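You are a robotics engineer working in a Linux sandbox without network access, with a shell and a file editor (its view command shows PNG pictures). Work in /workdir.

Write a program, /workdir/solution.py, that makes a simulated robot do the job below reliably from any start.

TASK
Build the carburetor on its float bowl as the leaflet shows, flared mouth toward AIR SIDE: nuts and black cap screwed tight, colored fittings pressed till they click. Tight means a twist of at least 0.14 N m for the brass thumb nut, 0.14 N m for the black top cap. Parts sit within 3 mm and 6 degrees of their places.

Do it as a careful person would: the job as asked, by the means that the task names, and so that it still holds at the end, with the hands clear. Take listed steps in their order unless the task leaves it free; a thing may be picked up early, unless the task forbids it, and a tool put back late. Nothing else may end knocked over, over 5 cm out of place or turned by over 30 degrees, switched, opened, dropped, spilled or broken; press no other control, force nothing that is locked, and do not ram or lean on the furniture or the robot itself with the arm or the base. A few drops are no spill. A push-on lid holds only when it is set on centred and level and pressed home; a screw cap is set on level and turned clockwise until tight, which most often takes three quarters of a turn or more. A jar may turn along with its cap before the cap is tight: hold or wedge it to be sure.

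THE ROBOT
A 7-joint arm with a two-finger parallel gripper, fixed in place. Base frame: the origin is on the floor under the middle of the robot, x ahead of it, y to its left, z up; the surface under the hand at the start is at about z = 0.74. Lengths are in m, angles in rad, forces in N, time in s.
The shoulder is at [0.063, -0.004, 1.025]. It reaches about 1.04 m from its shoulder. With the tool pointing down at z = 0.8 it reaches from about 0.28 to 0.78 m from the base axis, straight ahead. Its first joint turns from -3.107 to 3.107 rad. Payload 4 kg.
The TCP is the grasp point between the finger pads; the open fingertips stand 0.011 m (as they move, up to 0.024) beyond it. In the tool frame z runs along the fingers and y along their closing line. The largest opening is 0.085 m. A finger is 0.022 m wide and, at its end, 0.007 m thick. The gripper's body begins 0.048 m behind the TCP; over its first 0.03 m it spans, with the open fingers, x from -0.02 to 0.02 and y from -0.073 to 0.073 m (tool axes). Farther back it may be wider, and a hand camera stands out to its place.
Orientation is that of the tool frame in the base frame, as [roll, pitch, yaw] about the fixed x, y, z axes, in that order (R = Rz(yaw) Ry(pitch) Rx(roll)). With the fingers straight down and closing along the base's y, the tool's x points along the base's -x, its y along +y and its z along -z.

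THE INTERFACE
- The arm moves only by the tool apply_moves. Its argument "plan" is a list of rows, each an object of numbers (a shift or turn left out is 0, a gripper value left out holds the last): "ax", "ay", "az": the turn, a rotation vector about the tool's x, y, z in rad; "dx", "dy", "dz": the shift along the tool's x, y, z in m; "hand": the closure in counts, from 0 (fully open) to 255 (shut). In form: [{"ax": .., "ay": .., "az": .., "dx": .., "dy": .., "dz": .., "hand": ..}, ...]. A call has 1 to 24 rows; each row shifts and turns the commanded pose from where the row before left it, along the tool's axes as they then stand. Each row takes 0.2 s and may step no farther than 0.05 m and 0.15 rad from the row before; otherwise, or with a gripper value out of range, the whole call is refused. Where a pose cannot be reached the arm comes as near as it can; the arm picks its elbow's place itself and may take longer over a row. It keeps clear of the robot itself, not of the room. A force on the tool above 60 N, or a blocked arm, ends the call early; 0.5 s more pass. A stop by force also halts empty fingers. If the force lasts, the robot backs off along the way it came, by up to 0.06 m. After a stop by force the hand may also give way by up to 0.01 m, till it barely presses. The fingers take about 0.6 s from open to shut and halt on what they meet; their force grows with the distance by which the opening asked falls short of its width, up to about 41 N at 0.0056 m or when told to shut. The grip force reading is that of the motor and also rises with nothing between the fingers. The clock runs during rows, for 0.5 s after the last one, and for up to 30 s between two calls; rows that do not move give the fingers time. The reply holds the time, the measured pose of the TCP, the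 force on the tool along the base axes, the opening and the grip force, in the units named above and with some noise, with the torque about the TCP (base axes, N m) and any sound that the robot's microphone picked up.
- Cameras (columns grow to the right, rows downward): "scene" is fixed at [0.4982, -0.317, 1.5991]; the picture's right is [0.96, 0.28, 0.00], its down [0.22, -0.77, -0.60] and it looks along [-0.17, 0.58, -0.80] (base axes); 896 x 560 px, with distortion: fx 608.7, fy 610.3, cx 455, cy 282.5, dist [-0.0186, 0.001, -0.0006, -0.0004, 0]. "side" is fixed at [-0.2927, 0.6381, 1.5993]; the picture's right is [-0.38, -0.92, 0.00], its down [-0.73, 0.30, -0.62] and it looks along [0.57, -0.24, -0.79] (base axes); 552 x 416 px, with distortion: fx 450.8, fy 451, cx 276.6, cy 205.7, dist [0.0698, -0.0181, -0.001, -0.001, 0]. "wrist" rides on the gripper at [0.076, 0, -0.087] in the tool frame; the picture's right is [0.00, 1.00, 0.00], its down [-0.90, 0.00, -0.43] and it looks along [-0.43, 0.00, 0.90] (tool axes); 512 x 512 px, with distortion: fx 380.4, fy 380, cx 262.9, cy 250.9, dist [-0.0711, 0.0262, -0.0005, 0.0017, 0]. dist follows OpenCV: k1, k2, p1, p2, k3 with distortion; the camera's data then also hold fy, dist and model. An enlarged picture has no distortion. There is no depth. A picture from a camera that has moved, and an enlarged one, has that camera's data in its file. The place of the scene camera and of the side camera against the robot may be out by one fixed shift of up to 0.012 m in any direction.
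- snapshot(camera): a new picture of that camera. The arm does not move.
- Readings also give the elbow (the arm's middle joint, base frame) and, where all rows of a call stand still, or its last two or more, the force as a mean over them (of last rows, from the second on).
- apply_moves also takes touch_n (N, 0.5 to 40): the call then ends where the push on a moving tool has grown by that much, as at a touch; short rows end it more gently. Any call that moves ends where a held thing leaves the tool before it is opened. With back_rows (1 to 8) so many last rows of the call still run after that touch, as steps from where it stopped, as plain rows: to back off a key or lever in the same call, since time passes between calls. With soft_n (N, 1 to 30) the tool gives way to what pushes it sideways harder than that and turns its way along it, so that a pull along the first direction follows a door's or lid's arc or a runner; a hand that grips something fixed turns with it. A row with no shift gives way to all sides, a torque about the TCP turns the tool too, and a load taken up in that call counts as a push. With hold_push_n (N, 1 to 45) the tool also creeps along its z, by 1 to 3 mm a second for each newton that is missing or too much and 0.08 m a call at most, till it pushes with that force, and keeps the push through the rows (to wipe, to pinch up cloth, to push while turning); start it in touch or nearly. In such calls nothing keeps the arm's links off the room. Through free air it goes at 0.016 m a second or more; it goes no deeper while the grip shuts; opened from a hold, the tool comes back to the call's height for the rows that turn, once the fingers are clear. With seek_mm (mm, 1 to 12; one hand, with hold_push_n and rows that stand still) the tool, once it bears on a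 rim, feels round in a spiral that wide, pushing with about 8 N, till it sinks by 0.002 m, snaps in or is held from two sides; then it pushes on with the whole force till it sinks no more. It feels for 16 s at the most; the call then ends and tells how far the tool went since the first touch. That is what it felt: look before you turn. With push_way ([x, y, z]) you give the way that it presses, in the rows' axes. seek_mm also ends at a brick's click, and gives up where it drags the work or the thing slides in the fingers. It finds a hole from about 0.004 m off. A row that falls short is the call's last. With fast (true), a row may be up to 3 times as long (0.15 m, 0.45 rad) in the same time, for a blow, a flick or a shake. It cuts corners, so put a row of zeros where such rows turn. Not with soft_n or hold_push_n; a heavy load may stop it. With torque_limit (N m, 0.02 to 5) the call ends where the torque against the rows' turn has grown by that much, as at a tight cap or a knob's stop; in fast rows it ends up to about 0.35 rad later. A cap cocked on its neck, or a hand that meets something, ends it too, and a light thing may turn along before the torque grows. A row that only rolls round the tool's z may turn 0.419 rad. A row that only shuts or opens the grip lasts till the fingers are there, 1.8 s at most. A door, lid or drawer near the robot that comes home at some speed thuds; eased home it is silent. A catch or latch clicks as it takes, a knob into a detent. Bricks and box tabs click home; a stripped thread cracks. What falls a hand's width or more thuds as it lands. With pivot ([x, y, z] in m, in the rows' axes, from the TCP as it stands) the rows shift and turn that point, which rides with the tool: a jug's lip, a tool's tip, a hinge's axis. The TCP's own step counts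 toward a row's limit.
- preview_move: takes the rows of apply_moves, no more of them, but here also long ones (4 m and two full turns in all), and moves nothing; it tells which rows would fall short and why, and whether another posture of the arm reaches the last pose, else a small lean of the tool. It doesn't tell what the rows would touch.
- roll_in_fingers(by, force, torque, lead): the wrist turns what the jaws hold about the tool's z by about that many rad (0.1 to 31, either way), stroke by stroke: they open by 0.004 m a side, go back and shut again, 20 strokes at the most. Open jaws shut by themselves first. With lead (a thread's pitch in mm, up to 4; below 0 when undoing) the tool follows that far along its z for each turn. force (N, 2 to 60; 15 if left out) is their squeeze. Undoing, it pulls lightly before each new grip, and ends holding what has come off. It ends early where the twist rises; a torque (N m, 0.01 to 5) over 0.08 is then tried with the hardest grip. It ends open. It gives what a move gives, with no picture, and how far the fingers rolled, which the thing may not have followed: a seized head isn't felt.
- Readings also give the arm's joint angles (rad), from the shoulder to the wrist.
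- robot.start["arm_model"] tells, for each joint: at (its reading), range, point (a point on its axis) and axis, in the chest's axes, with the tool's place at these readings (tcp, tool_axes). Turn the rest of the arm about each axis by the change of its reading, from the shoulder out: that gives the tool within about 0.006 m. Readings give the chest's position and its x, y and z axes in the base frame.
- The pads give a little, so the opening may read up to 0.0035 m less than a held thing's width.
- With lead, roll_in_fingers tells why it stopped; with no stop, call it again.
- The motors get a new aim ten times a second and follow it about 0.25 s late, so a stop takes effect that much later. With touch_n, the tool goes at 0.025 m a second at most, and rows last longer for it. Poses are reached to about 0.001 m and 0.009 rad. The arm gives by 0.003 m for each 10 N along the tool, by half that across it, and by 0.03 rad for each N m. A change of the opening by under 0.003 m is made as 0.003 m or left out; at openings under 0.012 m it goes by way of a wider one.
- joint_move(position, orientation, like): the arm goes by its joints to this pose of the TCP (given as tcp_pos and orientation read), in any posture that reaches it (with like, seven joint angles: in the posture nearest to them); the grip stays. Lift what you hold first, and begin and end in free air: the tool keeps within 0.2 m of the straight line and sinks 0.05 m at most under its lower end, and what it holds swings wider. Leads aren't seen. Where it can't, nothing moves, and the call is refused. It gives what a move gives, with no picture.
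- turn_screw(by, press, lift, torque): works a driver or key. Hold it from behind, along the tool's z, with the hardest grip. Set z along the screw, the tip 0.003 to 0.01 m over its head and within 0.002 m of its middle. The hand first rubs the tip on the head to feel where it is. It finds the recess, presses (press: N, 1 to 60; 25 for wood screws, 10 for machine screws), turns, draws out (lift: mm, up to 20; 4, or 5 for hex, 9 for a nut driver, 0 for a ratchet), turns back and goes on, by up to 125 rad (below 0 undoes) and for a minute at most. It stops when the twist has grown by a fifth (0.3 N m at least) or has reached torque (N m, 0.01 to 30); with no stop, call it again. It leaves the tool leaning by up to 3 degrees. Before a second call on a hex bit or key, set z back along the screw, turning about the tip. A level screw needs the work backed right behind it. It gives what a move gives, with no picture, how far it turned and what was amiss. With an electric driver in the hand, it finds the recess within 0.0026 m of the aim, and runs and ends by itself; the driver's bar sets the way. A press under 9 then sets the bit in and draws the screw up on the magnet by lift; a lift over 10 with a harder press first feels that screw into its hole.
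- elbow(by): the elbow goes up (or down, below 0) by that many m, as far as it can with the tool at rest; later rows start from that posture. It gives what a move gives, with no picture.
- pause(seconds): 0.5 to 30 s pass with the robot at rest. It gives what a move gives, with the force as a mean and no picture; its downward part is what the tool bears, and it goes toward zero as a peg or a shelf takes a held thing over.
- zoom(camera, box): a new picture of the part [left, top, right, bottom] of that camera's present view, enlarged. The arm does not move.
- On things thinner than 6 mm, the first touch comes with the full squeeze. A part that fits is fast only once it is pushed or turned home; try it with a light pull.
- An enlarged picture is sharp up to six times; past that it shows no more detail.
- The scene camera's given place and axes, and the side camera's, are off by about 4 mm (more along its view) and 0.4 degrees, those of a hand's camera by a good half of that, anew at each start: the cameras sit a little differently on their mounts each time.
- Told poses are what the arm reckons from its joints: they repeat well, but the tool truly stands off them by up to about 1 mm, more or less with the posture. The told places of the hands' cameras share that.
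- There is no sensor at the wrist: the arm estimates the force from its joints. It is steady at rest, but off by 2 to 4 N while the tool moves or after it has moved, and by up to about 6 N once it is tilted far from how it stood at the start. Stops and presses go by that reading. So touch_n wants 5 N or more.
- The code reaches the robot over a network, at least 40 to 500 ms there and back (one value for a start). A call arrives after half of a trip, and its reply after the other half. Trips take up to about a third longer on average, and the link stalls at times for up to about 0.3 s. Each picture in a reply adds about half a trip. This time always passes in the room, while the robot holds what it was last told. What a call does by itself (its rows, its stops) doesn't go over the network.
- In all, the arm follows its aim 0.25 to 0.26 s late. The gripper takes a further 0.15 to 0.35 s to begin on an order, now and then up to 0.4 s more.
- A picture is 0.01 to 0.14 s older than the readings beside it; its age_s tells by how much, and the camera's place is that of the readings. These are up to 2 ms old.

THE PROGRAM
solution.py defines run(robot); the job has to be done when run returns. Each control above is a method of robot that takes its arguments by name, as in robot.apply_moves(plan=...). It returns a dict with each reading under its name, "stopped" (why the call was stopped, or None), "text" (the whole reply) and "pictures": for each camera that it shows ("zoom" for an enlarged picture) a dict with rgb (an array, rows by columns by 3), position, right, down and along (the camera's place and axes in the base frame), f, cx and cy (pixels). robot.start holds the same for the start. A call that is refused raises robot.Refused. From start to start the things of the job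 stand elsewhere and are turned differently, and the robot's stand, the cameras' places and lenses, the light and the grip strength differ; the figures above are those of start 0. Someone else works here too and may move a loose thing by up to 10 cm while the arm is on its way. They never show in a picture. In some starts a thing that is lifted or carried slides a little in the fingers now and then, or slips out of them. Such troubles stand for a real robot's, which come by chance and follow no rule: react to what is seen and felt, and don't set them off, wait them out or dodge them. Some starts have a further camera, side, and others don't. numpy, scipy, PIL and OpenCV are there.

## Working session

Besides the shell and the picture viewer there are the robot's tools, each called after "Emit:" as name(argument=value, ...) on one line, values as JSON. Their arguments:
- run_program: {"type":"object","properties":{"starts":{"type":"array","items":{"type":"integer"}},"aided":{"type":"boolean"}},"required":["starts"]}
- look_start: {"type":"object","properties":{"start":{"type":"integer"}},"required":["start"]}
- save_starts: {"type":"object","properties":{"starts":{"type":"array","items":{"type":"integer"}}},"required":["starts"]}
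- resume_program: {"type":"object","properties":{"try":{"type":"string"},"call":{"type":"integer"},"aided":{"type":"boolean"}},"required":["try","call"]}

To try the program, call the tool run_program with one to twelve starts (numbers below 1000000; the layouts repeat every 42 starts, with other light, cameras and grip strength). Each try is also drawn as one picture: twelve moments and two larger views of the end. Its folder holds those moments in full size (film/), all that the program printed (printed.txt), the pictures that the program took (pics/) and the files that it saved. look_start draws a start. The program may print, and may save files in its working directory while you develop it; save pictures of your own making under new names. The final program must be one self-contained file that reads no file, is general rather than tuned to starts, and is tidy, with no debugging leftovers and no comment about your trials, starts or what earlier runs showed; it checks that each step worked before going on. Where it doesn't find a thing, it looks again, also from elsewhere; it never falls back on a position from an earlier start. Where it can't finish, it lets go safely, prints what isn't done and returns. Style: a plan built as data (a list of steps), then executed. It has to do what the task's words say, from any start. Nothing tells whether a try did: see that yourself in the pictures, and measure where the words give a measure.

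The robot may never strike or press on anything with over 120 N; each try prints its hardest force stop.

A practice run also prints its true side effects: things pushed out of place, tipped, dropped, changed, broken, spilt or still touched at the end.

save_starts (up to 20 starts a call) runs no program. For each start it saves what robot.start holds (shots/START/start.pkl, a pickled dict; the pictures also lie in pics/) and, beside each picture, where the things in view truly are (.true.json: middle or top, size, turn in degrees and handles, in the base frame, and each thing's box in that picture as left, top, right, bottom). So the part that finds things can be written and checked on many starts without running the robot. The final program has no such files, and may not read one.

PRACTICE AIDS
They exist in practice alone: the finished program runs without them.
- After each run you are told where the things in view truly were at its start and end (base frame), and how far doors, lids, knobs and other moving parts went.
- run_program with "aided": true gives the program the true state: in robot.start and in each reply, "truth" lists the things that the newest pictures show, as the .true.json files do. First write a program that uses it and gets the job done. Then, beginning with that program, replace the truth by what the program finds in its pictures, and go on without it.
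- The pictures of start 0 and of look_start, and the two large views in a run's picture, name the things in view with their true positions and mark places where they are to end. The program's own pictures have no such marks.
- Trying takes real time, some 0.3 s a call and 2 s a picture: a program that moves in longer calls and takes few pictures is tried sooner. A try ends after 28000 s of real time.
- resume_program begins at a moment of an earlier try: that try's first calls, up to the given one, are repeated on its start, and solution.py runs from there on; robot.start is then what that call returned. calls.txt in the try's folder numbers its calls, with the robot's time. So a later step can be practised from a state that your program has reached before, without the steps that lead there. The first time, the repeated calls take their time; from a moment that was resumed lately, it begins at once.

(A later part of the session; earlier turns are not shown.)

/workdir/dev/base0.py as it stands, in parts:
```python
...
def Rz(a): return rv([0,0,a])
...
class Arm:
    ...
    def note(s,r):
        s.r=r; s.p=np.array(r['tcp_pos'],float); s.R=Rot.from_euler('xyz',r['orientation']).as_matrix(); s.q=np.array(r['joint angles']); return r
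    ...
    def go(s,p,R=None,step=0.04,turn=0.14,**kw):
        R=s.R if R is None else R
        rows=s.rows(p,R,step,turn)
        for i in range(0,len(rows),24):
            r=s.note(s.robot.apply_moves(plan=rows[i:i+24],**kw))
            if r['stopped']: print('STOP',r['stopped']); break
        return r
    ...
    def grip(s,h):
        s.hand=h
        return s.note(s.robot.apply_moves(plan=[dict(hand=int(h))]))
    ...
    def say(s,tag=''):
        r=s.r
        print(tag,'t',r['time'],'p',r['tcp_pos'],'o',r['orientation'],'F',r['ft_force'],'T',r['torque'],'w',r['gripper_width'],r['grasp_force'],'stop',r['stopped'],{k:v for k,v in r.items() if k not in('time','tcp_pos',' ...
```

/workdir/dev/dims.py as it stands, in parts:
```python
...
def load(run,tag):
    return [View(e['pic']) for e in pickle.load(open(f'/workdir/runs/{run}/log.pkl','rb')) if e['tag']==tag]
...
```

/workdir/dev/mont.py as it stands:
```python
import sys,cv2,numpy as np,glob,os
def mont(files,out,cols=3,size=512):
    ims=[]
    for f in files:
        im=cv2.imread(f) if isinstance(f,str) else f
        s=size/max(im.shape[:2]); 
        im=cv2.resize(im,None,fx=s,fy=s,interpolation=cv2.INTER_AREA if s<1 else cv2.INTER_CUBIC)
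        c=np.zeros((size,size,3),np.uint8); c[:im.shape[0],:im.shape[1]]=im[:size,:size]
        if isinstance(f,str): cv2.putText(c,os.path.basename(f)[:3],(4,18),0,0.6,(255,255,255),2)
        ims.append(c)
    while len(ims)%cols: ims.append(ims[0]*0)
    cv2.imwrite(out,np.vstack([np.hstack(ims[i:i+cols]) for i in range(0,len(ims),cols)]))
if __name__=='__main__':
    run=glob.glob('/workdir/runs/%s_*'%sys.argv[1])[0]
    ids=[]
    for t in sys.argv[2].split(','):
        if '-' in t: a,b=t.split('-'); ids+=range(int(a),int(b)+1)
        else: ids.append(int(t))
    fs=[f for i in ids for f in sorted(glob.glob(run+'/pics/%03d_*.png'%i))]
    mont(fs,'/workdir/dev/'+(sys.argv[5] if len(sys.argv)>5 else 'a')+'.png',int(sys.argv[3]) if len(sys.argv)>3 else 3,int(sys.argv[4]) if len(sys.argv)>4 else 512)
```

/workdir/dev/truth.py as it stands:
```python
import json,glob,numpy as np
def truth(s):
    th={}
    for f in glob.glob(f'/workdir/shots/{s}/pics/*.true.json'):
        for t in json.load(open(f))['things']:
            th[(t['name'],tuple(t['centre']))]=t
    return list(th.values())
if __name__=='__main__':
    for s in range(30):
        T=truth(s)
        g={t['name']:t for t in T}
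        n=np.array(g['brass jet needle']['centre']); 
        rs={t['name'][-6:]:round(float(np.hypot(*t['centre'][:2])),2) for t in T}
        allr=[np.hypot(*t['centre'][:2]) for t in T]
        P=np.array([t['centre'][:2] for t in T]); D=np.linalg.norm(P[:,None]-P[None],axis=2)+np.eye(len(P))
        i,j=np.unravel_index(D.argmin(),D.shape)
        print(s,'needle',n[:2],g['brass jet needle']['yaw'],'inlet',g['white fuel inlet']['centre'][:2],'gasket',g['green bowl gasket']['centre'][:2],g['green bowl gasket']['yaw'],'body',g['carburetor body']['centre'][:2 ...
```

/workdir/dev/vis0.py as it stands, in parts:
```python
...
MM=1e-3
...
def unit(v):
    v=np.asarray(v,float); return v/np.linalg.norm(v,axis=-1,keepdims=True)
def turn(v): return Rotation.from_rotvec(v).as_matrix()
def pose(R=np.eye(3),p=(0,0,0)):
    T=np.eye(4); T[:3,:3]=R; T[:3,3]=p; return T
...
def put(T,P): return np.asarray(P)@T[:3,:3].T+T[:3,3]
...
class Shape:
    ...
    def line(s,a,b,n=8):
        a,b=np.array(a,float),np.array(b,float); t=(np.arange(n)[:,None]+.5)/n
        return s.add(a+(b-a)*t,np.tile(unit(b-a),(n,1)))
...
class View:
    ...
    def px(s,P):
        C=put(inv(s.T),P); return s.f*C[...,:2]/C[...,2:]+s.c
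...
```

View /workdir/dev/a.png

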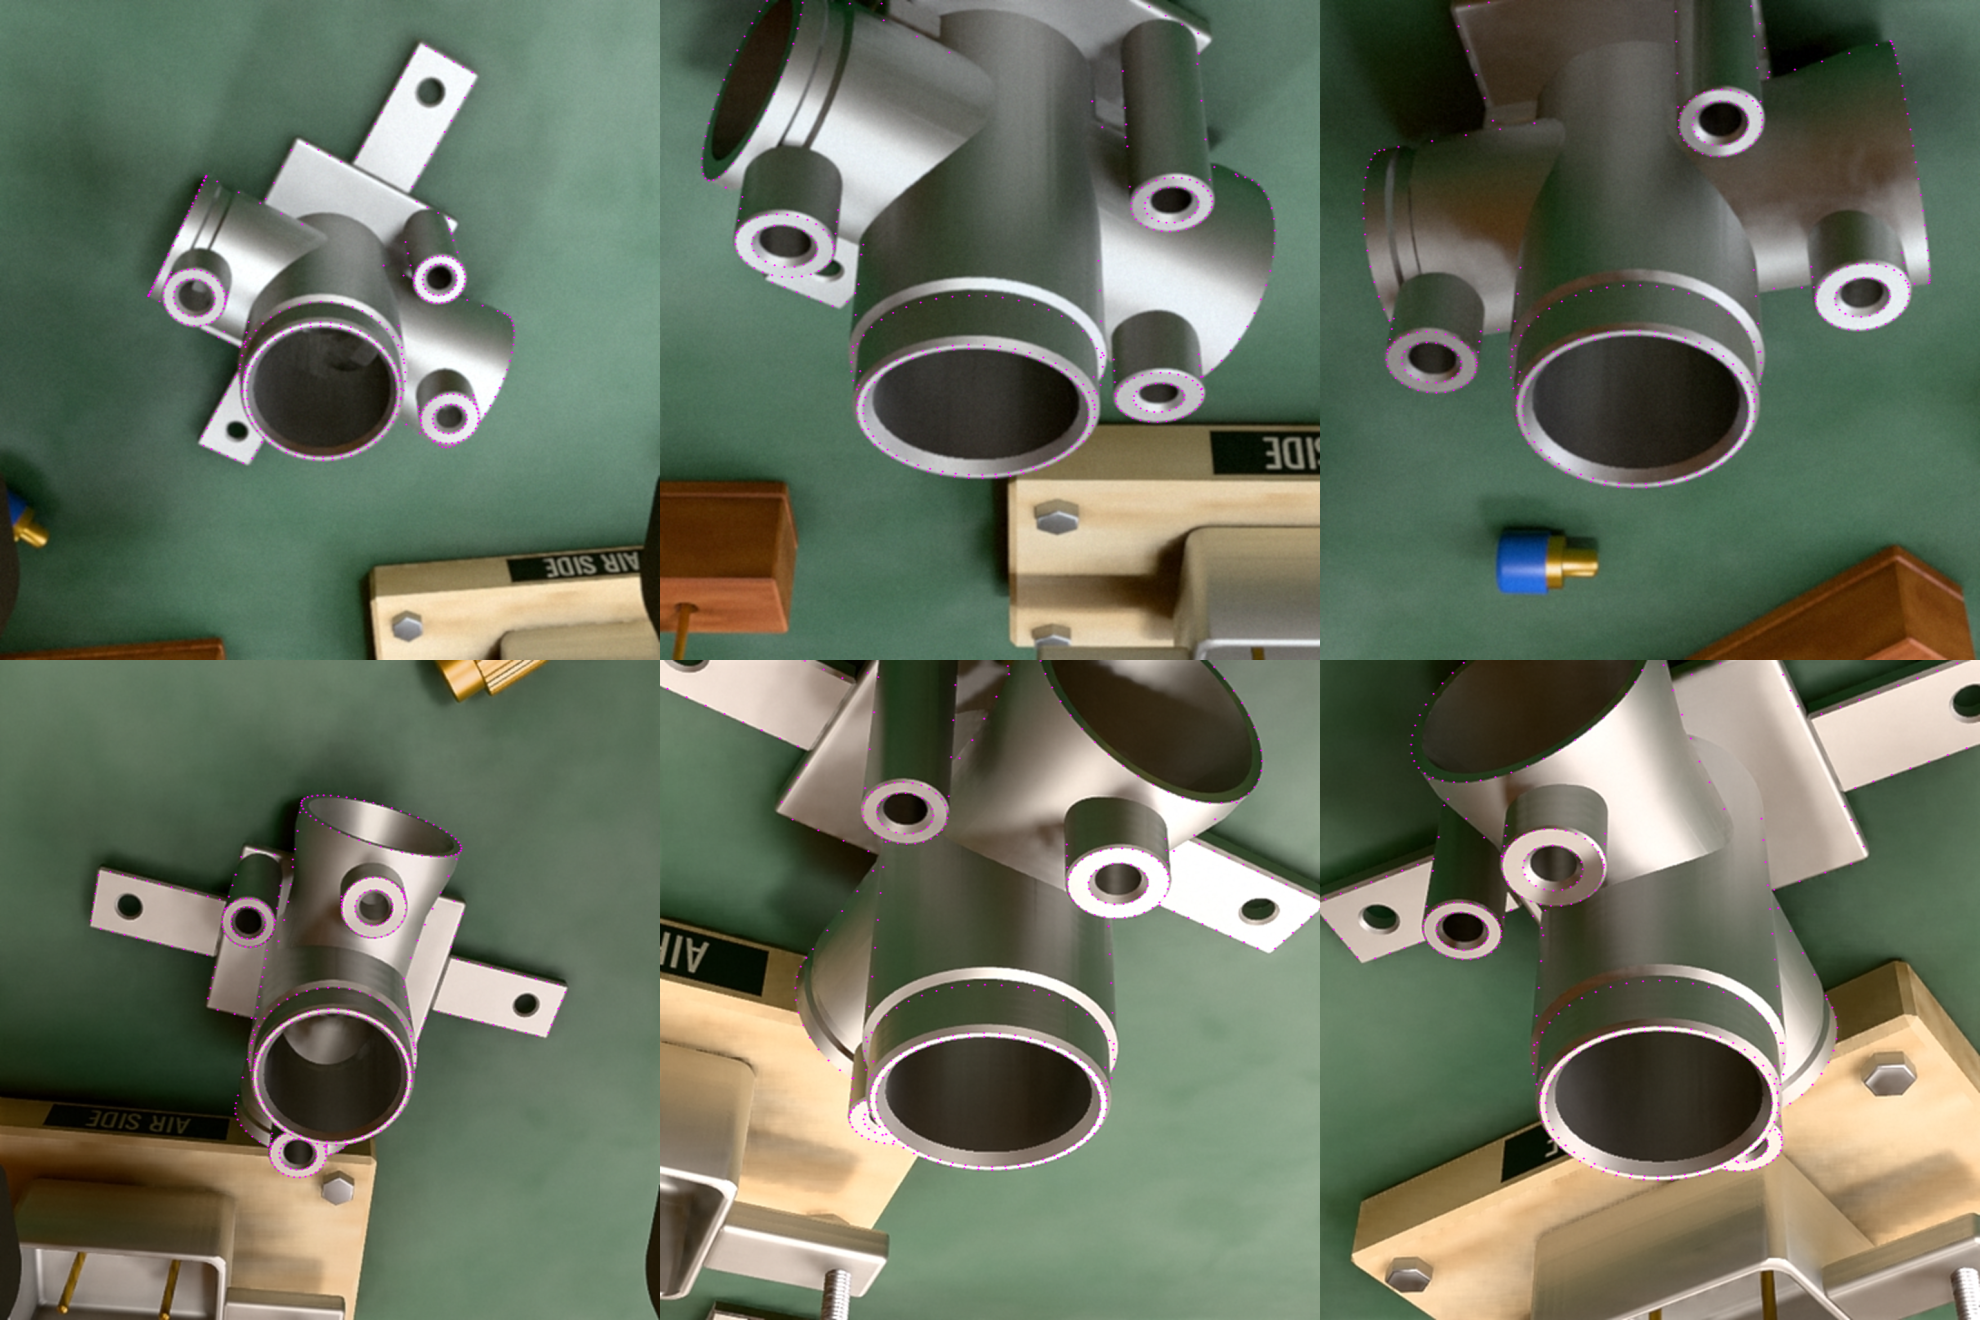

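View /workdir/dev/b.png

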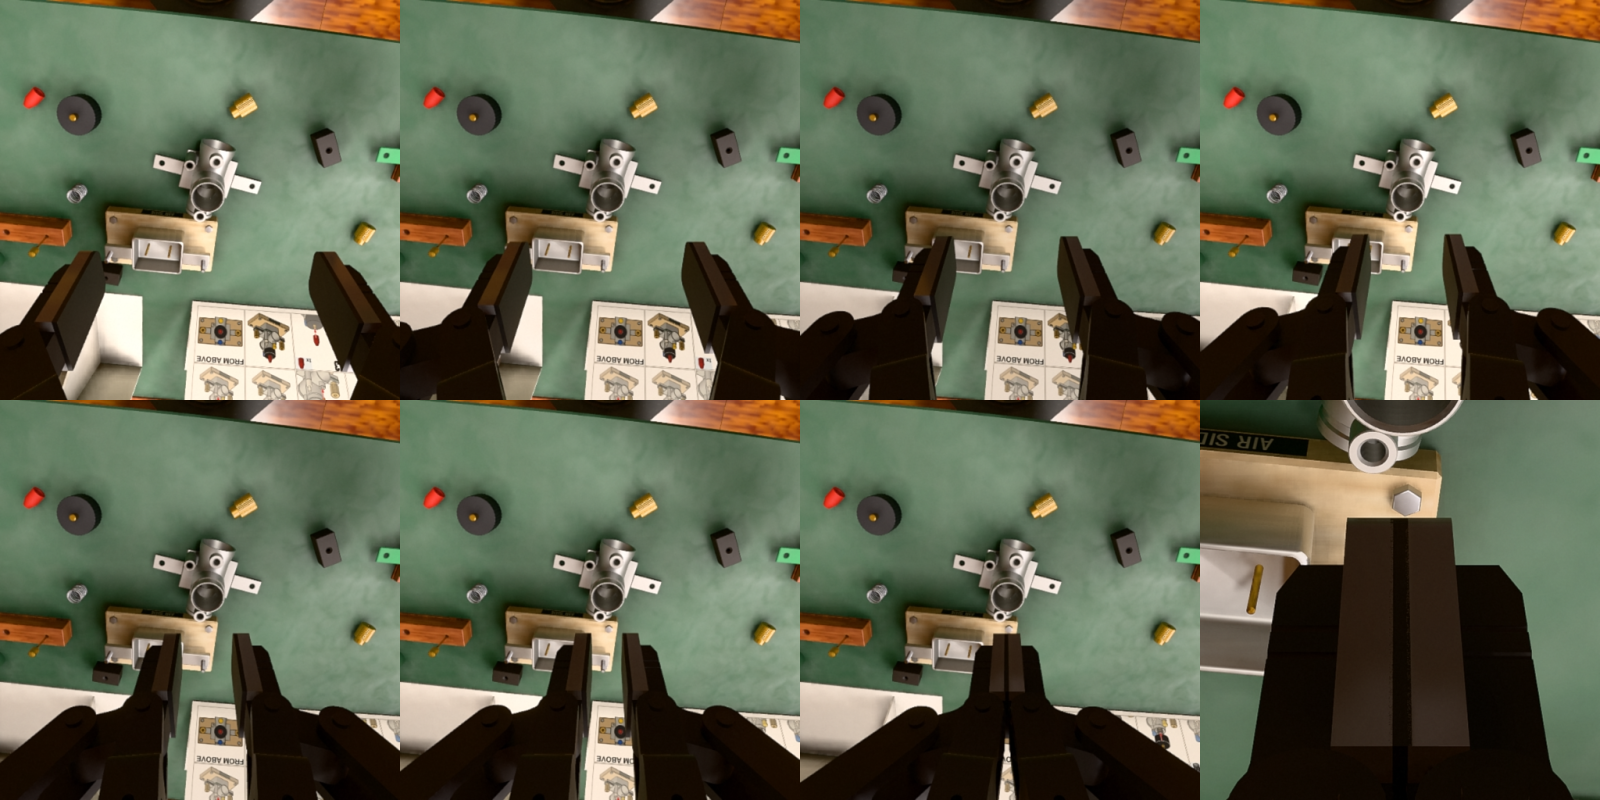

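```bash
cd /workdir; cat > dev/kin0.py <<'EOF'
def spin(axis, angle):
    return Rotation.from_rotvec(np.asarray(angle)[..., None] * axis).as_matrix()
def wrap(a): return (a + np.pi) % (2 * np.pi) - np.pi
class Kinematics:
    def __init__(self, start):
        model = start["arm_model"]
        chest = pose(np.array(start["chest axes"]).T, start["chest position"])
        joints, tcp = put(chest, model["point"]), put(chest, model["tcp"])
        self.shoulder = np.array([joints[0, 0], joints[0, 1], joints[1, 2]])
        self.upper = np.linalg.norm(joints[3] - self.shoulder)
        self.fore = np.linalg.norm(joints[5] - joints[3])
        self.hand = np.linalg.norm(tcp - joints[5])
        self.limits = np.array(model["range"])
    def tool(self, q):
        upper = spin(Z, q[0]) @ spin(Y, q[1])
        fore = upper @ spin(Z, -q[2]) @ spin(Y, q[3])
        R = fore @ spin(Z, -q[4]) @ spin(Y, q[5]) @ spin(Z, np.pi - q[6])
        return pose(R, self.shoulder + self.upper * upper[:, 2] + self.fore * fore[:, 2] + self.hand * R[:, 2])
    def solve(self, T):
        T = np.asarray(T).reshape(-1, 4, 4)
        wrist = T[:, :3, 3] - self.hand * T[:, :3, 2] - self.shoulder
        span = np.linalg.norm(wrist, axis=1, keepdims=True)
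        out = wrist / span
        side = unit(np.cross(Z, out))
        foot = np.minimum((self.upper ** 2 - self.fore ** 2 + span ** 2) / (2 * span), self.upper - 1e-6)
        best, least = np.zeros((len(T), 7)), np.full(len(T), np.inf)
        for swivel in (0, 0.35, -0.35, 0.7, -0.7):
            elbow = foot * out + np.sqrt(self.upper ** 2 - foot ** 2) * (np.cos(swivel) * np.cross(out, side) + np.sin(swivel) * side)
            lean = np.where((elbow[:, :2] * out[:, :2]).sum(1) < 0, -1, 1)
            q1 = np.arctan2(lean * elbow[:, 1], lean * elbow[:, 0])
            q2 = lean * np.arccos(np.clip(elbow[:, 2] / self.upper, -1, 1))
            R = spin(Z, q1) @ spin(Y, q2)
            f = np.einsum("nji,nj->ni", R, unit(wrist - elbow))
            q3, q4 = -np.arctan2(f[:, 1], f[:, 0]), np.arccos(np.clip(f[:, 2], -1, 1))
            W = (R @ spin(Z, -q3) @ spin(Y, q4)).transpose(0, 2, 1) @ T[:, :3, :3]
            for flip in (1, -1):
                q5 = -np.arctan2(flip * W[:, 1, 2], flip * W[:, 0, 2])
                q6 = flip * np.arccos(np.clip(W[:, 2, 2], -1, 1))
                q7 = wrap(np.pi - np.arctan2(flip * W[:, 2, 1], -flip * W[:, 2, 0]))
                q = np.stack([q1, q2, q3, q4, q5, q6, q7], 1)
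                room = np.minimum(q - self.limits[:, 0], self.limits[:, 1] - q)
                cost = (np.maximum(0.7 - room, 0) ** 2).sum(1) * 3 + swivel ** 2 + 0.1 * q5 ** 2 + 2 * np.maximum(0.4 - abs(q6), 0) + 0.02 * q7 ** 2
                cost[(room.min(1) < 0.08) | (q4 < 0.25)] = np.inf
                better = cost < least
                best[better], least[better] = q[better], cost[better]
        return best, least
def toolR(head,lean=0.0):
    "camera on the side `head`; fingers lean toward it"
    return spin(Z,head)@spin(Y,np.pi-lean)@spin(Z,np.pi)
EOF
cat > dev/exp/grip1.py <<'EOF'
def run(robot):
    a=Arm(robot); K=Kinematics(robot.start)
    print(K.shoulder,K.upper,K.fore,K.hand,K.tool(a.q)-pose(a.R,a.p))
    def jump(p,R):
        q,c=K.solve(pose(R,p)); t=a.r['time']; t0=time.time()
        a.jump(p,R,q[0]); print('jump',c.round(2),q[0].round(2),a.q,((a.p-p)*1000).round(1),round(a.r['time']-t,1),round(time.time()-t0,1))
    sc=robot.start['pictures']['scene']; V=View(sc); log=[]
    p=np.array([0.42,0.0,0.95]); to=unit(sc['position']-p); head=np.arctan2(to[1],to[0]); el=np.arcsin(to[2])
    def zs(tag):
        u=V.px(a.p-a.R[:,2]*0.08); r=robot.zoom(camera='scene',box=[int(u[0]-110),int(u[1]-110),int(u[0]+110),int(u[1]+110)])
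        log.append(dict(tag=tag,pic=r['pictures']['zoom'],p=a.p.copy(),R=a.R.copy(),w=a.r['gripper_width']))
    R=toolR(head,el*0.7)
    jump(p,R)
    for h in (0,120,190,255): a.grip(h); zs('front')
    jump(p,R@Rz(np.pi/2)); zs('side'); jump(p,R@Rz(np.pi*.98)); zs('back')
    p=np.array([0.45,-0.30,0.80]); R=toolR(-0.5)
    jump(p+[0,0,0.1],R)
    for i in range(4): a.go(p,R); print('go',((a.p-p)*1000).round(1),(Rot.from_matrix(R.T@a.R).as_rotvec()*1000).round(0),a.q)
    for i in range(6):
        p=p-[0,0,0.003]; a.go(p,R); print('step',((a.p-p)*1000).round(1),(Rot.from_matrix(R.T@a.R).as_rotvec()*1000).round(0),a.r['ft_force'])
    for h in (255,190,120,0):
        a.grip(h); a.say()
        a.note(robot.apply_moves(plan=[dict(dz=0.0015)]*24,touch_n=6)); a.say('touch')
        a.note(robot.pause(seconds=0.5)); a.say('rest')
        a.note(robot.apply_moves(plan=[dict(dz=0.002),{},{}])); a.say('more')
        a.note(robot.apply_moves(plan=[dict(dz=-0.008),{},{}])); a.say('off')
    pickle.dump(log,open('log.pkl','wb'))
EOF
cat dev/base0.py dev/vis0.py dev/kin0.py dev/exp/grip1.py > solution.py; python3 - <<'EOF'
import sys; sys.path.insert(0,'/workdir/dev')
from truth import *
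for s in range(30):
    print(s,[(t['name'].split()[-1],round(float(np.hypot(*t['centre'][:2])),2)) for t in truth(s) if np.hypot(*t['centre'][:2])>0.77],end=' ')
EOF
```

```text
0 [] 1 [] 2 [('spring', 0.78)] 3 [('plunger', 0.84), ('inlet', 0.79)] 4 [('cap', 0.79)] 5 [] 6 [('inlet', 0.8)] 7 [('slide', 0.78), ('nut', 0.79)] 8 [] 9 [] 10 [] 11 [('plunger', 0.82)] 12 [('plunger', 0.84), ('inlet', 0.79)] 13 [] 14 [] 15 [('spring', 0.81)] 16 [] 17 [] 18 [] 19 [] 20 [('slide', 0.87), ('inlet', 0.8)] 21 [('cap', 0.78)] 22 [('slide', 0.94), ('spring', 0.77), ('cap', 0.85), ('inlet', 0.8)] 23 [] 24 [] 25 [('plunger', 0.81), ('inlet', 0.79)] 26 [] 27 [('float', 0.83), ('spring', 0.77), ('inlet', 0.79)] 28 [] 29 [('float', 0.86)] 
```

Emit:
run_program(starts=[17])

```text
start 17: the program ran to its end; ended at 66 s after 44 calls; force stops 0; side effects: none; picture: runs/008_start17/film.png
truly, at the start (base frame, m): black float middle [0.434, -0.019, 0.752], turned 67.0 degrees; black float middle [0.552, 0.111, 0.752], turned -9.0 degrees; green bowl gasket middle [0.38, 0.28, 0.755], turned -90.0 degrees; carburetor body middle [0.556, 0.241, 0.779], turned -120.0 degrees; throttle slide middle [0.627, -0.272, 0.769], turned -55.0 degrees; brass jet needle middle [0.551, -0.23, 0.778], turned -90.0 degrees; slide spring middle [0.363, 0.102, 0.752], turned -7.0 degrees; brass thumb nut middle [0.295, 0.322, 0.751], turned 85.0 degrees; brass thumb nut middle [0.504, 0.397, 0.751], turned -136.0 degrees; black top cap middle [0.54, -0.49, 0.758], turned 26.0 degrees; red cable boot middle [0.323, -0.078, 0.748], turned -149.0 degrees; blue choke plunger middle [0.635, -0.38, 0.748], turned -116.0 degrees; yellow vent cap middle [0.55, -0.35, 0.773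], turned -90.0 degrees; white fuel inlet middle [0.55, -0.41, 0.779], turned -90.0 degrees
truly, at the end (base frame, m): black float middle [0.434, -0.019, 0.752], turned 67.0 degrees; black float middle [0.552, 0.111, 0.752], turned -9.0 degrees; green bowl gasket middle [0.38, 0.28, 0.755], turned -90.0 degrees; carburetor body middle [0.556, 0.241, 0.779], turned -120.0 degrees; throttle slide middle [0.627, -0.272, 0.769], turned -55.0 degrees; brass jet needle middle [0.551, -0.23, 0.778], turned -90.0 degrees; slide spring middle [0.363, 0.102, 0.752], turned -7.0 degrees; brass thumb nut middle [0.295, 0.322, 0.751], turned 85.0 degrees; brass thumb nut middle [0.504, 0.397, 0.751], turned -136.0 degrees; black top cap middle [0.54, -0.49, 0.758], turned 26.0 degrees; red cable boot middle [0.323, -0.078, 0.748], turned -149.0 degrees; blue choke plunger middle [0.635, -0.38, 0.748], turned -116.0 degrees; yellow vent cap middle [0.55, -0.35, 0.773], turned -90.0 degrees; white fuel inlet middle [0.55, -0.41, 0.779], turned -90.0 degrees; tip-up leaflet middle [0.771, -0.305, 0.873], turned 90.0 degrees
.2]}
more t 49.9 p [0.4507, -0.2997, 0.7641] o [3.142, -0.003, -0.506] F [-0.3, 1.9, 2.3] T [-0.14, 0.24, 0.12] w 0.022 0.3 stop None {'mean force': [-0.21, 1.87, 2.34]}
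off t 51.0 p [0.4502, -0.2994, 0.7701] o [3.14, -0.003, -0.506] F [0.7, 1.3, -1.8] T [-0.07, 0.29, -0.07] w 0.022 0.0 stop None {'mean force': [0.5, 1.27, -1.73]}
 t 52.6 p [0.4502, -0.2994, 0.7701] o [3.14, -0.003, -0.506] F [0.5, 1.4, -1.8] T [-0.13, 0.25, -0.07] w 0.0448 0.1 stop None {'mean force': [0.53, 1.26, -1.81]}
touch t 54.6 p [0.4507, -0.3, 0.7617] o [3.14, -0.003, -0.506] F [0.2, 1.0, -0.2] T [-0.03, 0.18, 0.02] w 0.0448 0.1 stop stopped in row 7: the force on the tool changed by as much as was asked; the commanded pose now lies on the row's line, as far along as the tool got {'stopped in row 7': "the force on the tool changed by as much as was asked; the commanded pose now lies on the row's line, as far along as the tool got"}
rest t 55.7 p [0.4507, -0.3, 0.7618] o [3.14, -0.003, -0.506] F [0.2, 1.2, -0.7] T [-0.03, 0.18, 0.04] w 0.0448 0.0 stop None {'mean force': [0.21, 1.05, -0.66]}
more t 56.8 p [0.4508, -0.3001, 0.7617] o [3.142, -0.003, -0.506] F [-0.7, 1.5, 3.1] T [0.06, 0.23, 0.03] w 0.0452 0.6 stop None {'mean force': [-0.67, 1.56, 2.83]}
off t 58.0 p [0.4503, -0.2999, 0.7679] o [3.14, -0.003, -0.506] F [-0.2, 1.0, -1.1] T [-0.02, 0.17, -0.09] w 0.0448 0.0 stop None {'mean force': [-0.34, 1.08, -1.1]}
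 t 59.3 p [0.4503, -0.3, 0.7678] o [3.14, -0.003, -0.506] F [-0.4, 1.2, -1.1] T [-0.05, 0.14, -0.07] w 0.0848 0.0 stop None {'mean force': [-0.37, 1.05, -1.17]}
touch t 62.8 p [0.4504, -0.3002, 0.7509] o [3.142, -0.003, -0.506] F [-0.7, 0.8, 1.0] T [0.09, 0.15, 0.12] w 0.0851 0.5 stop stopped in row 14: the force on the tool changed by as much as was asked; the commanded pose now lies on the row's line, as far along as the tool got {'stopped in row 14': "the force on the tool changed by as much as was asked; the commanded pose now lies on the row's line, as far along as the tool got"}
rest t 63.8 p [0.4505, -0.3002, 0.7511] o [3.14, -0.003, -0.506] F [0.1, 0.5, -0.2] T [0.03, 0.15, 0.09] w 0.0848 0.2 stop None {'mean force': [-0.15, 0.58, 0.08]}
more t 65.0 p [0.4504, -0.3003, 0.7509] o [3.142, -0.003, -0.506] F [-0.9, 0.9, 3.2] T [0.12, 0.16, 0.12] w 0.0851 1.1 stop None {'mean force': [-0.89, 0.92, 3.24]}
off t 66.1 p [0.4503, -0.3002, 0.757] o [3.14, -0.003, -0.506] F [-0.1, 0.0, -0.6] T [0.08, 0.19, -0.12] w 0.0848 0.0 stop None {'mean force': [-0.24, 0.06, -0.47]}
```

```bash
cd /workdir; head -32 runs/008_start17/printed.txt | cut -c1-190; cat > dev/g1.py <<'EOF'
from dims import *
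from mont import mont
L=pickle.load(open('/workdir/runs/008_start17/log.pkl','rb')); ims=[]
for e in L:
    v=View(e['pic']); T=pose(e['R'],e['p'])
    a,b=np.meshgrid(np.arange(-130,130,.5),np.arange(-220,40,.5))
    P=np.stack([0*a,a,b],-1) if e['tag']!='side' else np.stack([a,0*a,b],-1)
    uv=v.px(put(T,P*MM)).astype(np.float32); im=cv2.remap(v.rgb[:,:,::-1].copy(),uv[...,0],uv[...,1],cv2.INTER_LINEAR)
    im=(255*(im/255.)**0.6).astype(np.uint8)
    for k in range(-120,130,20):
        cv2.line(im,((k+130)*2,0),((k+130)*2,520),(255,255,0),1); cv2.putText(im,str(k),((k+130)*2,515),0,.35,(0,0,0),1)
    for k in range(-200,40,20):
        cv2.line(im,(0,(k+220)*2),(520,(k+220)*2),(255,255,0),1); cv2.putText(im,str(k),(0,(k+220)*2),0,.35,(0,0,0),1)
    ims.append(im)
mont(ims,'/workdir/dev/a.png',3,620)
EOF
cd dev; python3 g1.py
```

```text
[0.0601 0.     1.0248] 0.42079398759963293 0.3144845624192068 0.3095000646203488 [[ 3.30375160e-06 -6.12712119e-04 -2.59422341e-03 -7.82010149e-03]
 [-6.11674156e-04  1.57567933e-07  1.92299132e-04  1.15721932e-04]
 [ 2.59454678e-03  1.92830658e-04  3.27015248e-06  8.94930577e-04]
 [ 0.00000000e+00  0.00000000e+00  0.00000000e+00  0.00000000e+00]]
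jump [0.22] [ 0.69  0.52  0.67  1.7   0.02  1.28 -2.23] [ 0.698  0.501  0.677  1.723  0.033  1.279 -2.229] [-0.1  0.5  0. ] 2.2 0.8
jump [0.1] [ 0.24  0.45 -0.    1.7   0.29  1.33  2.18] [ 0.213  0.449 -0.03   1.702  0.298  1.33   2.169] [ 0.3 -0.3  0.2] 13.5 6.0
jump [0.02] [ 0.24  0.45 -0.    1.7   0.29  1.33  0.67] [ 0.232  0.445 -0.003  1.703  0.288  1.325  0.674] [0.  0.1 0.5] 5.1 2.2
jump [0.] [-0.66  0.57 -0.    1.57  0.    1.    0.16] [-0.642  0.569  0.028  1.573 -0.017  0.998  0.175] [ 0.2 -0.8  0.4] 3.1 1.5
go [-0.8  0.7 -0.7] [ 2. -3. -3.] [-0.642  0.724  0.026  1.674 -0.026  0.749  0.183]
go [-0.5  0.3  0.7] [ 2. -3.  6.] [-0.641  0.723  0.03   1.67  -0.028  0.752  0.176]
go [ 0.9  0.6 -0.6] [-2.  5. -3.] [-0.639  0.723  0.028  1.677 -0.026  0.738  0.182]
go [ 0.2 -0.3  0.8] [ 2. -2. -2.] [-0.642  0.724  0.026  1.667 -0.026  0.754  0.183]
step [-0.1  0.1 -0.8] [ 2. -3. -2.] [-1.3, 1.0, -0.6]
step [-0.2  0.   0.5] [-2.  5.  7.] [-1.2, 1.3, -0.7]
step [ 0.1 -0.5  0.1] [ 2. -3. -2.] [-0.1, 0.9, -0.4]
step [-0.5  0.2 -0.6] [ 2. -3. -2.] [0.2, 1.1, -0.4]
step [ 0.  -0.5  0.1] [-2.  3. -3.] [0.2, 1.2, -0.4]
step [ 0.5  0.8 -0.6] [-2.  3.  6.] [-0.3, 0.7, -0.1]
 t 37.5 p [0.4506, -0.2994, 0.7818] o [3.14, -0.003, -0.506] F [-0.1, 0.7, -0.2] T [-0.12, 0.17, 0.08] w 0.0 30.9 stop None {'mean force': [-0.11, 0.79, -0.14]}
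touch t 41.2 p [0.4504, -0.2994, 0.7638] o [3.14, -0.003, -0.506] F [0.2, 1.0, -0.4] T [-0.15, 0.09, 0.17] w 0.0 30.3 stop stopped in row 16: the force on the tool changed by as much as was 
rest t 42.3 p [0.4506, -0.2995, 0.7638] o [3.14, -0.003, -0.506] F [0.4, 0.7, -1.1] T [-0.16, 0.08, 0.16] w 0.0 30.7 stop None {'mean force': [0.45, 0.8, -0.96]}
more t 43.4 p [0.4506, -0.2995, 0.7638] o [3.14, -0.003, -0.506] F [-0.4, 1.4, 2.8] T [-0.12, 0.14, 0.16] w 0.0 30.7 stop None {'mean force': [-0.32, 1.41, 2.59]}
off t 44.6 p [0.4502, -0.2993, 0.7702] o [3.14, -0.003, -0.506] F [0.8, 0.8, -2.3] T [-0.19, 0.3, -0.05] w 0.0 31.3 stop None {'mean force': [0.66, 0.94, -2.12]}
 t 45.8 p [0.4501, -0.2993, 0.7702] o [3.14, -0.003, -0.506] F [0.7, 0.8, -2.2] T [-0.17, 0.29, -0.04] w 0.022 0.1 stop None {'mean force': [0.75, 0.88, -2.28]}
touch t 47.7 p [0.4505, -0.2996, 0.7642] o [3.142, -0.003, -0.506] F [0.2, 1.5, -0.7] T [-0.15, 0.22, 0.13] w 0.022 0.5 stop stopped in row 7: the force on the tool changed by as much as was
rest t 48.8 p [0.4507, -0.2997, 0.7642] o [3.14, -0.003, -0.506] F [0.7, 1.3, -1.4] T [-0.18, 0.21, 0.1] w 0.022 0.0 stop None {'mean force': [0.49, 1.4, -1.2]}
more t 49.9 p [0.4507, -0.2997, 0.7641] o [3.142, -0.003, -0.506] F [-0.3, 1.9, 2.3] T [-0.14, 0.24, 0.12] w 0.022 0.3 stop None {'mean force': [-0.21, 1.87, 2.34]}
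off t 51.0 p [0.4502, -0.2994, 0.7701] o [3.14, -0.003, -0.506] F [0.7, 1.3, -1.8] T [-0.07, 0.29, -0.07] w 0.022 0.0 stop None {'mean force': [0.5, 1.27, -1.73]}
 t 52.6 p [0.4502, -0.2994, 0.7701] o [3.14, -0.003, -0.506] F [0.5, 1.4, -1.8] T [-0.13, 0.25, -0.07] w 0.0448 0.1 stop None {'mean force': [0.53, 1.26, -1.81]}
touch t 54.6 p [0.4507, -0.3, 0.7617] o [3.14, -0.003, -0.506] F [0.2, 1.0, -0.2] T [-0.03, 0.18, 0.02] w 0.0448 0.1 stop stopped in row 7: the force on the tool changed by as much as was as
rest t 55.7 p [0.4507, -0.3, 0.7618] o [3.14, -0.003, -0.506] F [0.2, 1.2, -0.7] T [-0.03, 0.18, 0.04] w 0.0448 0.0 stop None {'mean force': [0.21, 1.05, -0.66]}
more t 56.8 p [0.4508, -0.3001, 0.7617] o [3.142, -0.003, -0.506] F [-0.7, 1.5, 3.1] T [0.06, 0.23, 0.03] w 0.0452 0.6 stop None {'mean force': [-0.67, 1.56, 2.83]}
```

View /workdir/dev/a.png

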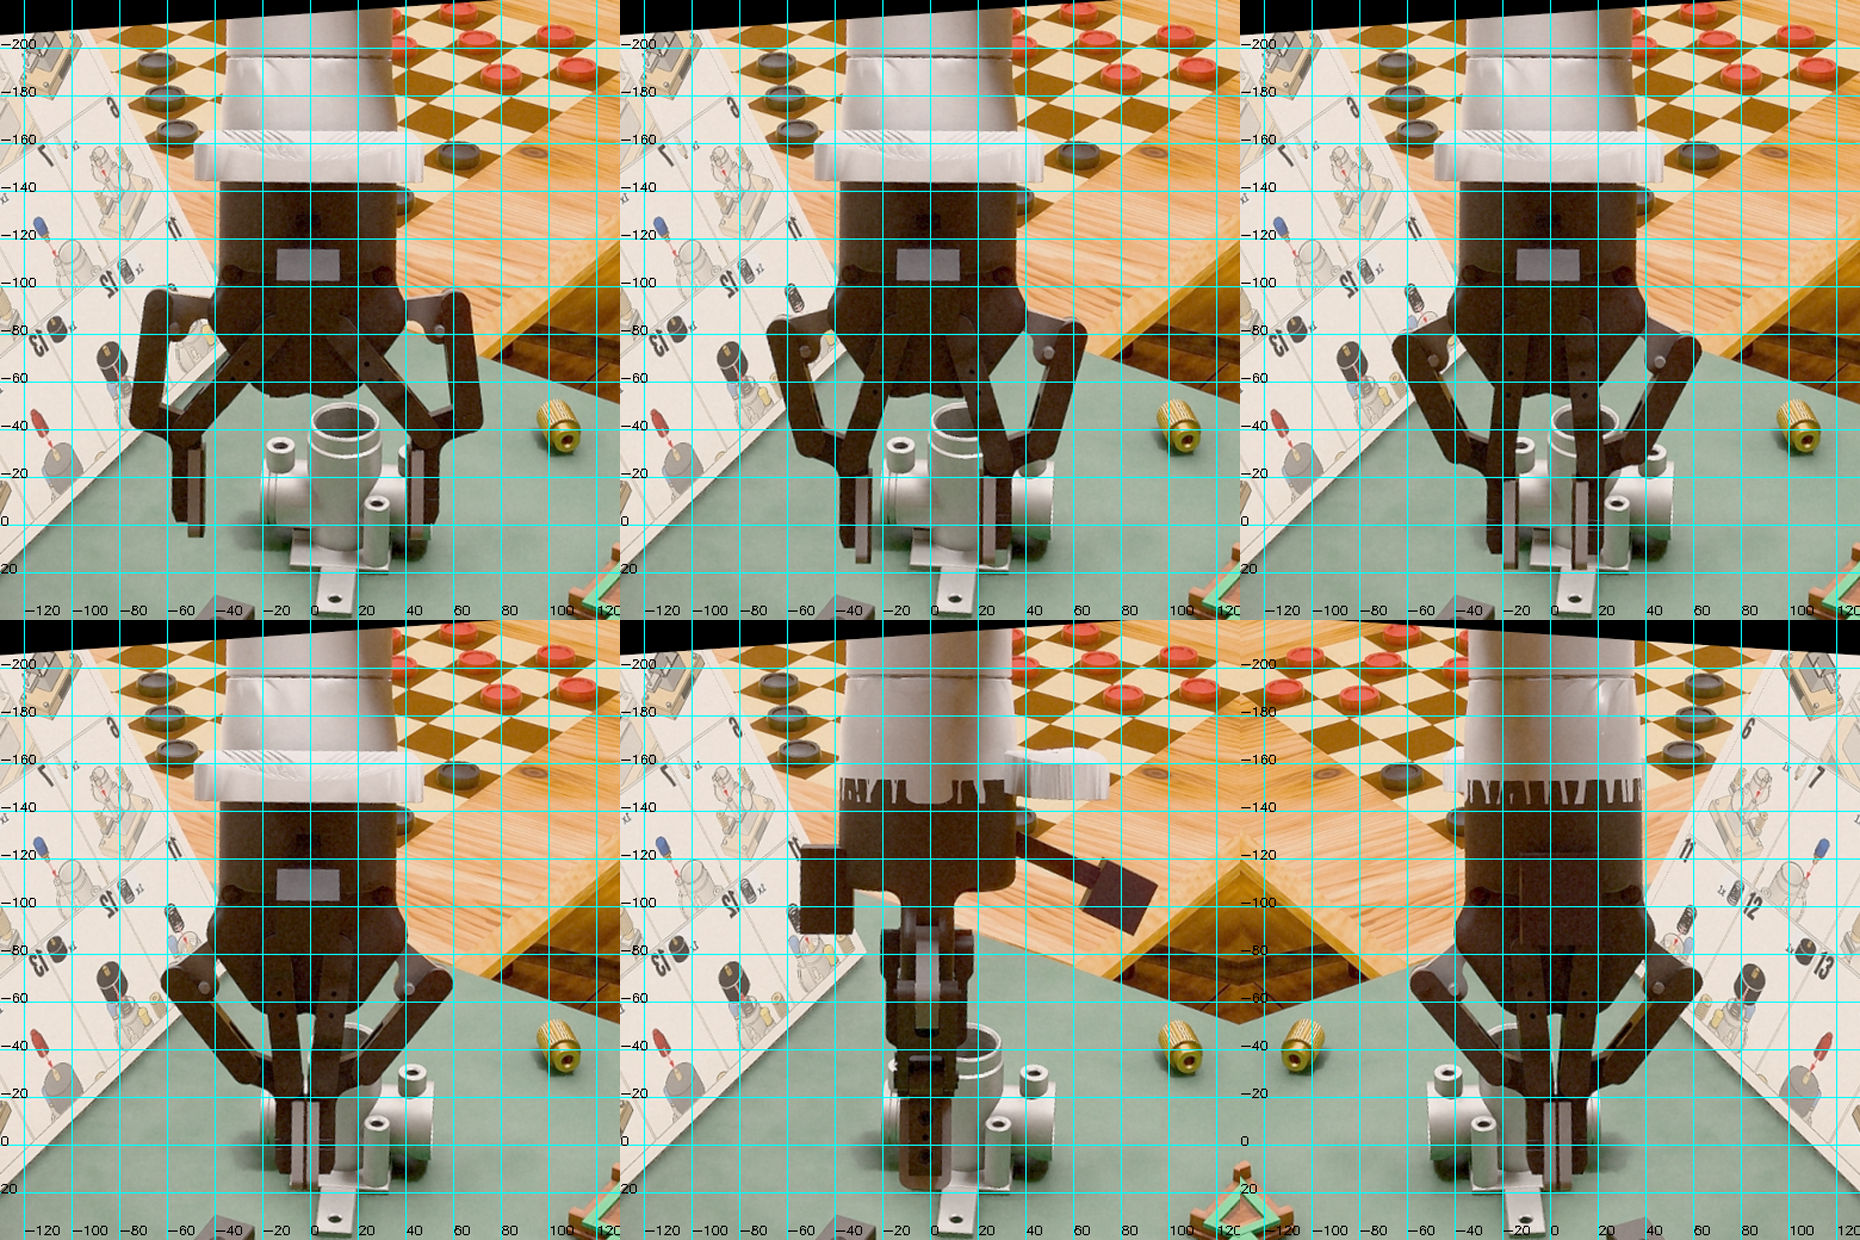

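```bash
cd /workdir; cat > dev/exp/step1.py <<'EOF'
def run(robot):
    a=Arm(robot); K=Kinematics(robot.start)
    p=np.array([0.5,-0.15,0.92]); R=toolR(-0.9)
    q,c=K.solve(pose(R,p)); a.jump(p,R,q[0])
    cmd=pose(R,p)
    def show(tag):
        print(tag,'err',((a.p-cmd[:3,3])*1000).round(1),(Rot.from_matrix(cmd[:3,:3].T@a.R).as_rotvec()*1000).round(0),a.q,a.r['ft_force'],a.r['torque'])
    def step(d,w=(0,0,0),n=1,extra=0):
        nonlocal cmd
        d=np.array(d)*MM; w=np.array(w)*MM
        for i in range(n): cmd=cmd@pose(turn(w),d)
        a.note(robot.apply_moves(plan=[dict(dx=d[0],dy=d[1],dz=d[2],ax=w[0],ay=w[1],az=w[2])]*n+[{}]*extra)); show(str(d*1000)+str(w*1000)+str(n))
    show('jump')
    step((0,0,10),n=3); step((0,0,0))
    for d in (.3,.3,.3,-.3,-.3,-.3,1,-1): step((d,0,0))
    for d in (.3,.3,-.3,-.3,1,-1): step((0,d,0))
    for d in (.5,.5,-.5,-.5,2,2,-2): step((0,0,d))
    for d in (3,3,-3,-3): step((0,0,0),(0,d,0))
    for d in (3,3,-3,-3): step((0,0,0),(0,0,d))
    step((0,0,-10),n=2); step((0,0,10),n=2); step((0,0,2),n=3)
EOF
cat dev/base0.py dev/vis0.py dev/kin0.py dev/exp/step1.py > solution.py
```

```text
(no output)
```

Emit:
run_program(starts=[17], aided=true)

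```text
start 17: the program ran to its end; ended at 34 s after 35 calls; force stops 0; side effects: none; picture: runs/009_start17/film.png
truly, at the start (base frame, m): black float middle [0.434, -0.019, 0.752], turned 67.0 degrees; black float middle [0.552, 0.111, 0.752], turned -9.0 degrees; green bowl gasket middle [0.38, 0.28, 0.755], turned -90.0 degrees; carburetor body middle [0.556, 0.241, 0.779], turned -120.0 degrees; throttle slide middle [0.627, -0.272, 0.769], turned -55.0 degrees; brass jet needle middle [0.551, -0.23, 0.778], turned -90.0 degrees; slide spring middle [0.363, 0.102, 0.752], turned -7.0 degrees; brass thumb nut middle [0.295, 0.322, 0.751], turned 85.0 degrees; brass thumb nut middle [0.504, 0.397, 0.751], turned -136.0 degrees; black top cap middle [0.54, -0.49, 0.758], turned 26.0 degrees; red cable boot middle [0.323, -0.078, 0.748], turned -149.0 degrees; blue choke plunger middle [0.635, -0.38, 0.748], turned -116.0 degrees; yellow vent cap middle [0.55, -0.35, 0.773], turned -90.0 degrees; white fuel inlet middle [0.55, -0.41, 0.779], turned -90.0 degrees
truly, at the end (base frame, m): black float middle [0.434, -0.019, 0.752], turned 67.0 degrees; black float middle [0.552, 0.111, 0.752], turned -9.0 degrees; green bowl gasket middle [0.38, 0.28, 0.755], turned -90.0 degrees; carburetor body middle [0.556, 0.241, 0.779], turned -120.0 degrees; throttle slide middle [0.627, -0.272, 0.769], turned -55.0 degrees; brass jet needle middle [0.551, -0.23, 0.778], turned -90.0 degrees; slide spring middle [0.363, 0.102, 0.752], turned -7.0 degrees; brass thumb nut middle [0.295, 0.322, 0.751], turned 85.0 degrees; brass thumb nut middle [0.504, 0.397, 0.751], turned -136.0 degrees; black top cap middle [0.54, -0.49, 0.758],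 turned 26.0 degrees; red cable boot middle [0.323, -0.078, 0.748], turned -149.0 degrees; blue choke plunger middle [0.635, -0.38, 0.748], turned -116.0 degrees; yellow vent cap middle [0.55, -0.35, 0.773], turned -90.0 degrees; white fuel inlet middle [0.55, -0.41, 0.779], turned -90.0 degrees; tip-up leaflet middle [0.771, -0.305, 0.873], turned 90.0 degrees; carburetor leaflet middle [0.799, 0.165, 0.873], turned -98.0 degrees
0.  0.5][0. 0. 0.]1 err [-0.4 -0.2 -0.2] [-2.  2.  4.] [-0.312  0.531  0.028  1.686 -0.016  0.923 -0.559] [0.1, 1.2, -0.8] [-0.11, 0.2, 0.04]
[ 0.   0.  -0.5][0. 0. 0.]1 err [-0.1 -0.2  0.4] [-1.  2.  4.] [-0.312  0.529  0.028  1.684 -0.016  0.927 -0.559] [0.2, 0.9, -0.6] [-0.15, 0.24, 0.04]
[ 0.   0.  -0.5][0. 0. 0.]1 err [-0.1 -0.2 -0.2] [-2.  2.  4.] [-0.312  0.529  0.028  1.684 -0.016  0.927 -0.559] [0.2, 1.0, -0.7] [-0.19, 0.21, 0.04]
[0. 0. 2.][0. 0. 0.]1 err [-0.3 -0.2 -0.4] [-2.  2.  4.] [-0.312  0.532  0.028  1.688 -0.016  0.922 -0.559] [0.2, 0.9, -0.4] [0.0, 0.2, -0.03]
[0. 0. 2.][0. 0. 0.]1 err [ 0.  -0.5  0.4] [-1.  3.  4.] [-0.312  0.534  0.028  1.689 -0.016  0.916 -0.559] [0.7, 0.8, 0.2] [-0.12, 0.21, -0.04]
[ 0.  0. -2.][0. 0. 0.]1 err [-0.6  0.  -0.2] [-1.  3.  4.] [-0.312  0.531  0.028  1.688 -0.016  0.92  -0.559] [0.6, 1.1, -0.8] [-0.12, 0.16, -0.08]
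[0. 0. 0.][0. 3. 0.]1 err [-0.6  0.1 -0.4] [-2. -1.  4.] [-0.312  0.532  0.028  1.688 -0.016  0.92  -0.559] [0.7, 1.1, -0.6] [-0.1, 0.15, -0.08]
[0. 0. 0.][0. 3. 0.]1 err [-0.7  0.  -0.4] [-2. -4.  4.] [-0.312  0.532  0.028  1.688 -0.016  0.92  -0.559] [0.7, 1.1, -0.8] [-0.11, 0.13, -0.08]
[0. 0. 0.][ 0. -3.  0.]1 err [-0.6  0.1 -0.4] [-2. -1.  4.] [-0.312  0.532  0.028  1.688 -0.016  0.92  -0.559] [0.7, 1.1, -0.8] [-0.11, 0.17, -0.08]
[0. 0. 0.][ 0. -3.  0.]1 err [-0.6  0.  -0.4] [-2.  2.  4.] [-0.312  0.532  0.028  1.688 -0.016  0.92  -0.559] [0.7, 1.1, -0.8] [-0.12, 0.14, -0.1]
[0. 0. 0.][0. 0. 3.]1 err [-0.6  0.  -0.4] [-2.  2.  1.] [-0.312  0.532  0.028  1.688 -0.016  0.92  -0.559] [0.7, 1.2, -0.9] [-0.13, 0.16, -0.09]
[0. 0. 0.][0. 0. 3.]1 err [-0.6  0.1 -0.4] [-2.  2. -2.] [-0.312  0.532  0.028  1.688 -0.016  0.92  -0.559] [0.7, 1.1, -0.7] [-0.1, 0.16, -0.09]
[0. 0. 0.][ 0.  0. -3.]1 err [-0.6  0.  -0.4] [-2.  2.  1.] [-0.312  0.532  0.028  1.688 -0.016  0.92  -0.559] [0.8, 1.0, -0.8] [-0.1, 0.16, -0.09]
[0. 0. 0.][ 0.  0. -3.]1 err [-0.6  0.  -0.4] [-2.  2.  4.] [-0.312  0.532  0.028  1.688 -0.016  0.92  -0.559] [0.7, 1.0, -0.7] [-0.1, 0.16, -0.08]
[  0.   0. -10.][0. 0. 0.]2 err [ 0.4 -0.1  0.5] [-1.  3.  4.] [-0.309  0.504  0.03   1.658 -0.016  0.977 -0.56 ] [-0.4, 1.0, -1.0] [-0.17, 0.2, -0.11]
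[ 0.  0. 10.][0. 0. 0.]2 err [0.2 0.4 0.1] [-2.  2.  4.] [-0.309  0.532  0.031  1.686 -0.017  0.923 -0.559] [-0.7, 1.1, -0.8] [-0.12, 0.08, 0.07]
[0. 0. 2.][0. 0. 0.]3 err [ 0.   0.3 -0.1] [-2.  2.  4.] [-0.309  0.541  0.031  1.695 -0.017  0.906 -0.559] [-0.8, 1.3, -0.7] [-0.19, 0.04, 0.05]
```

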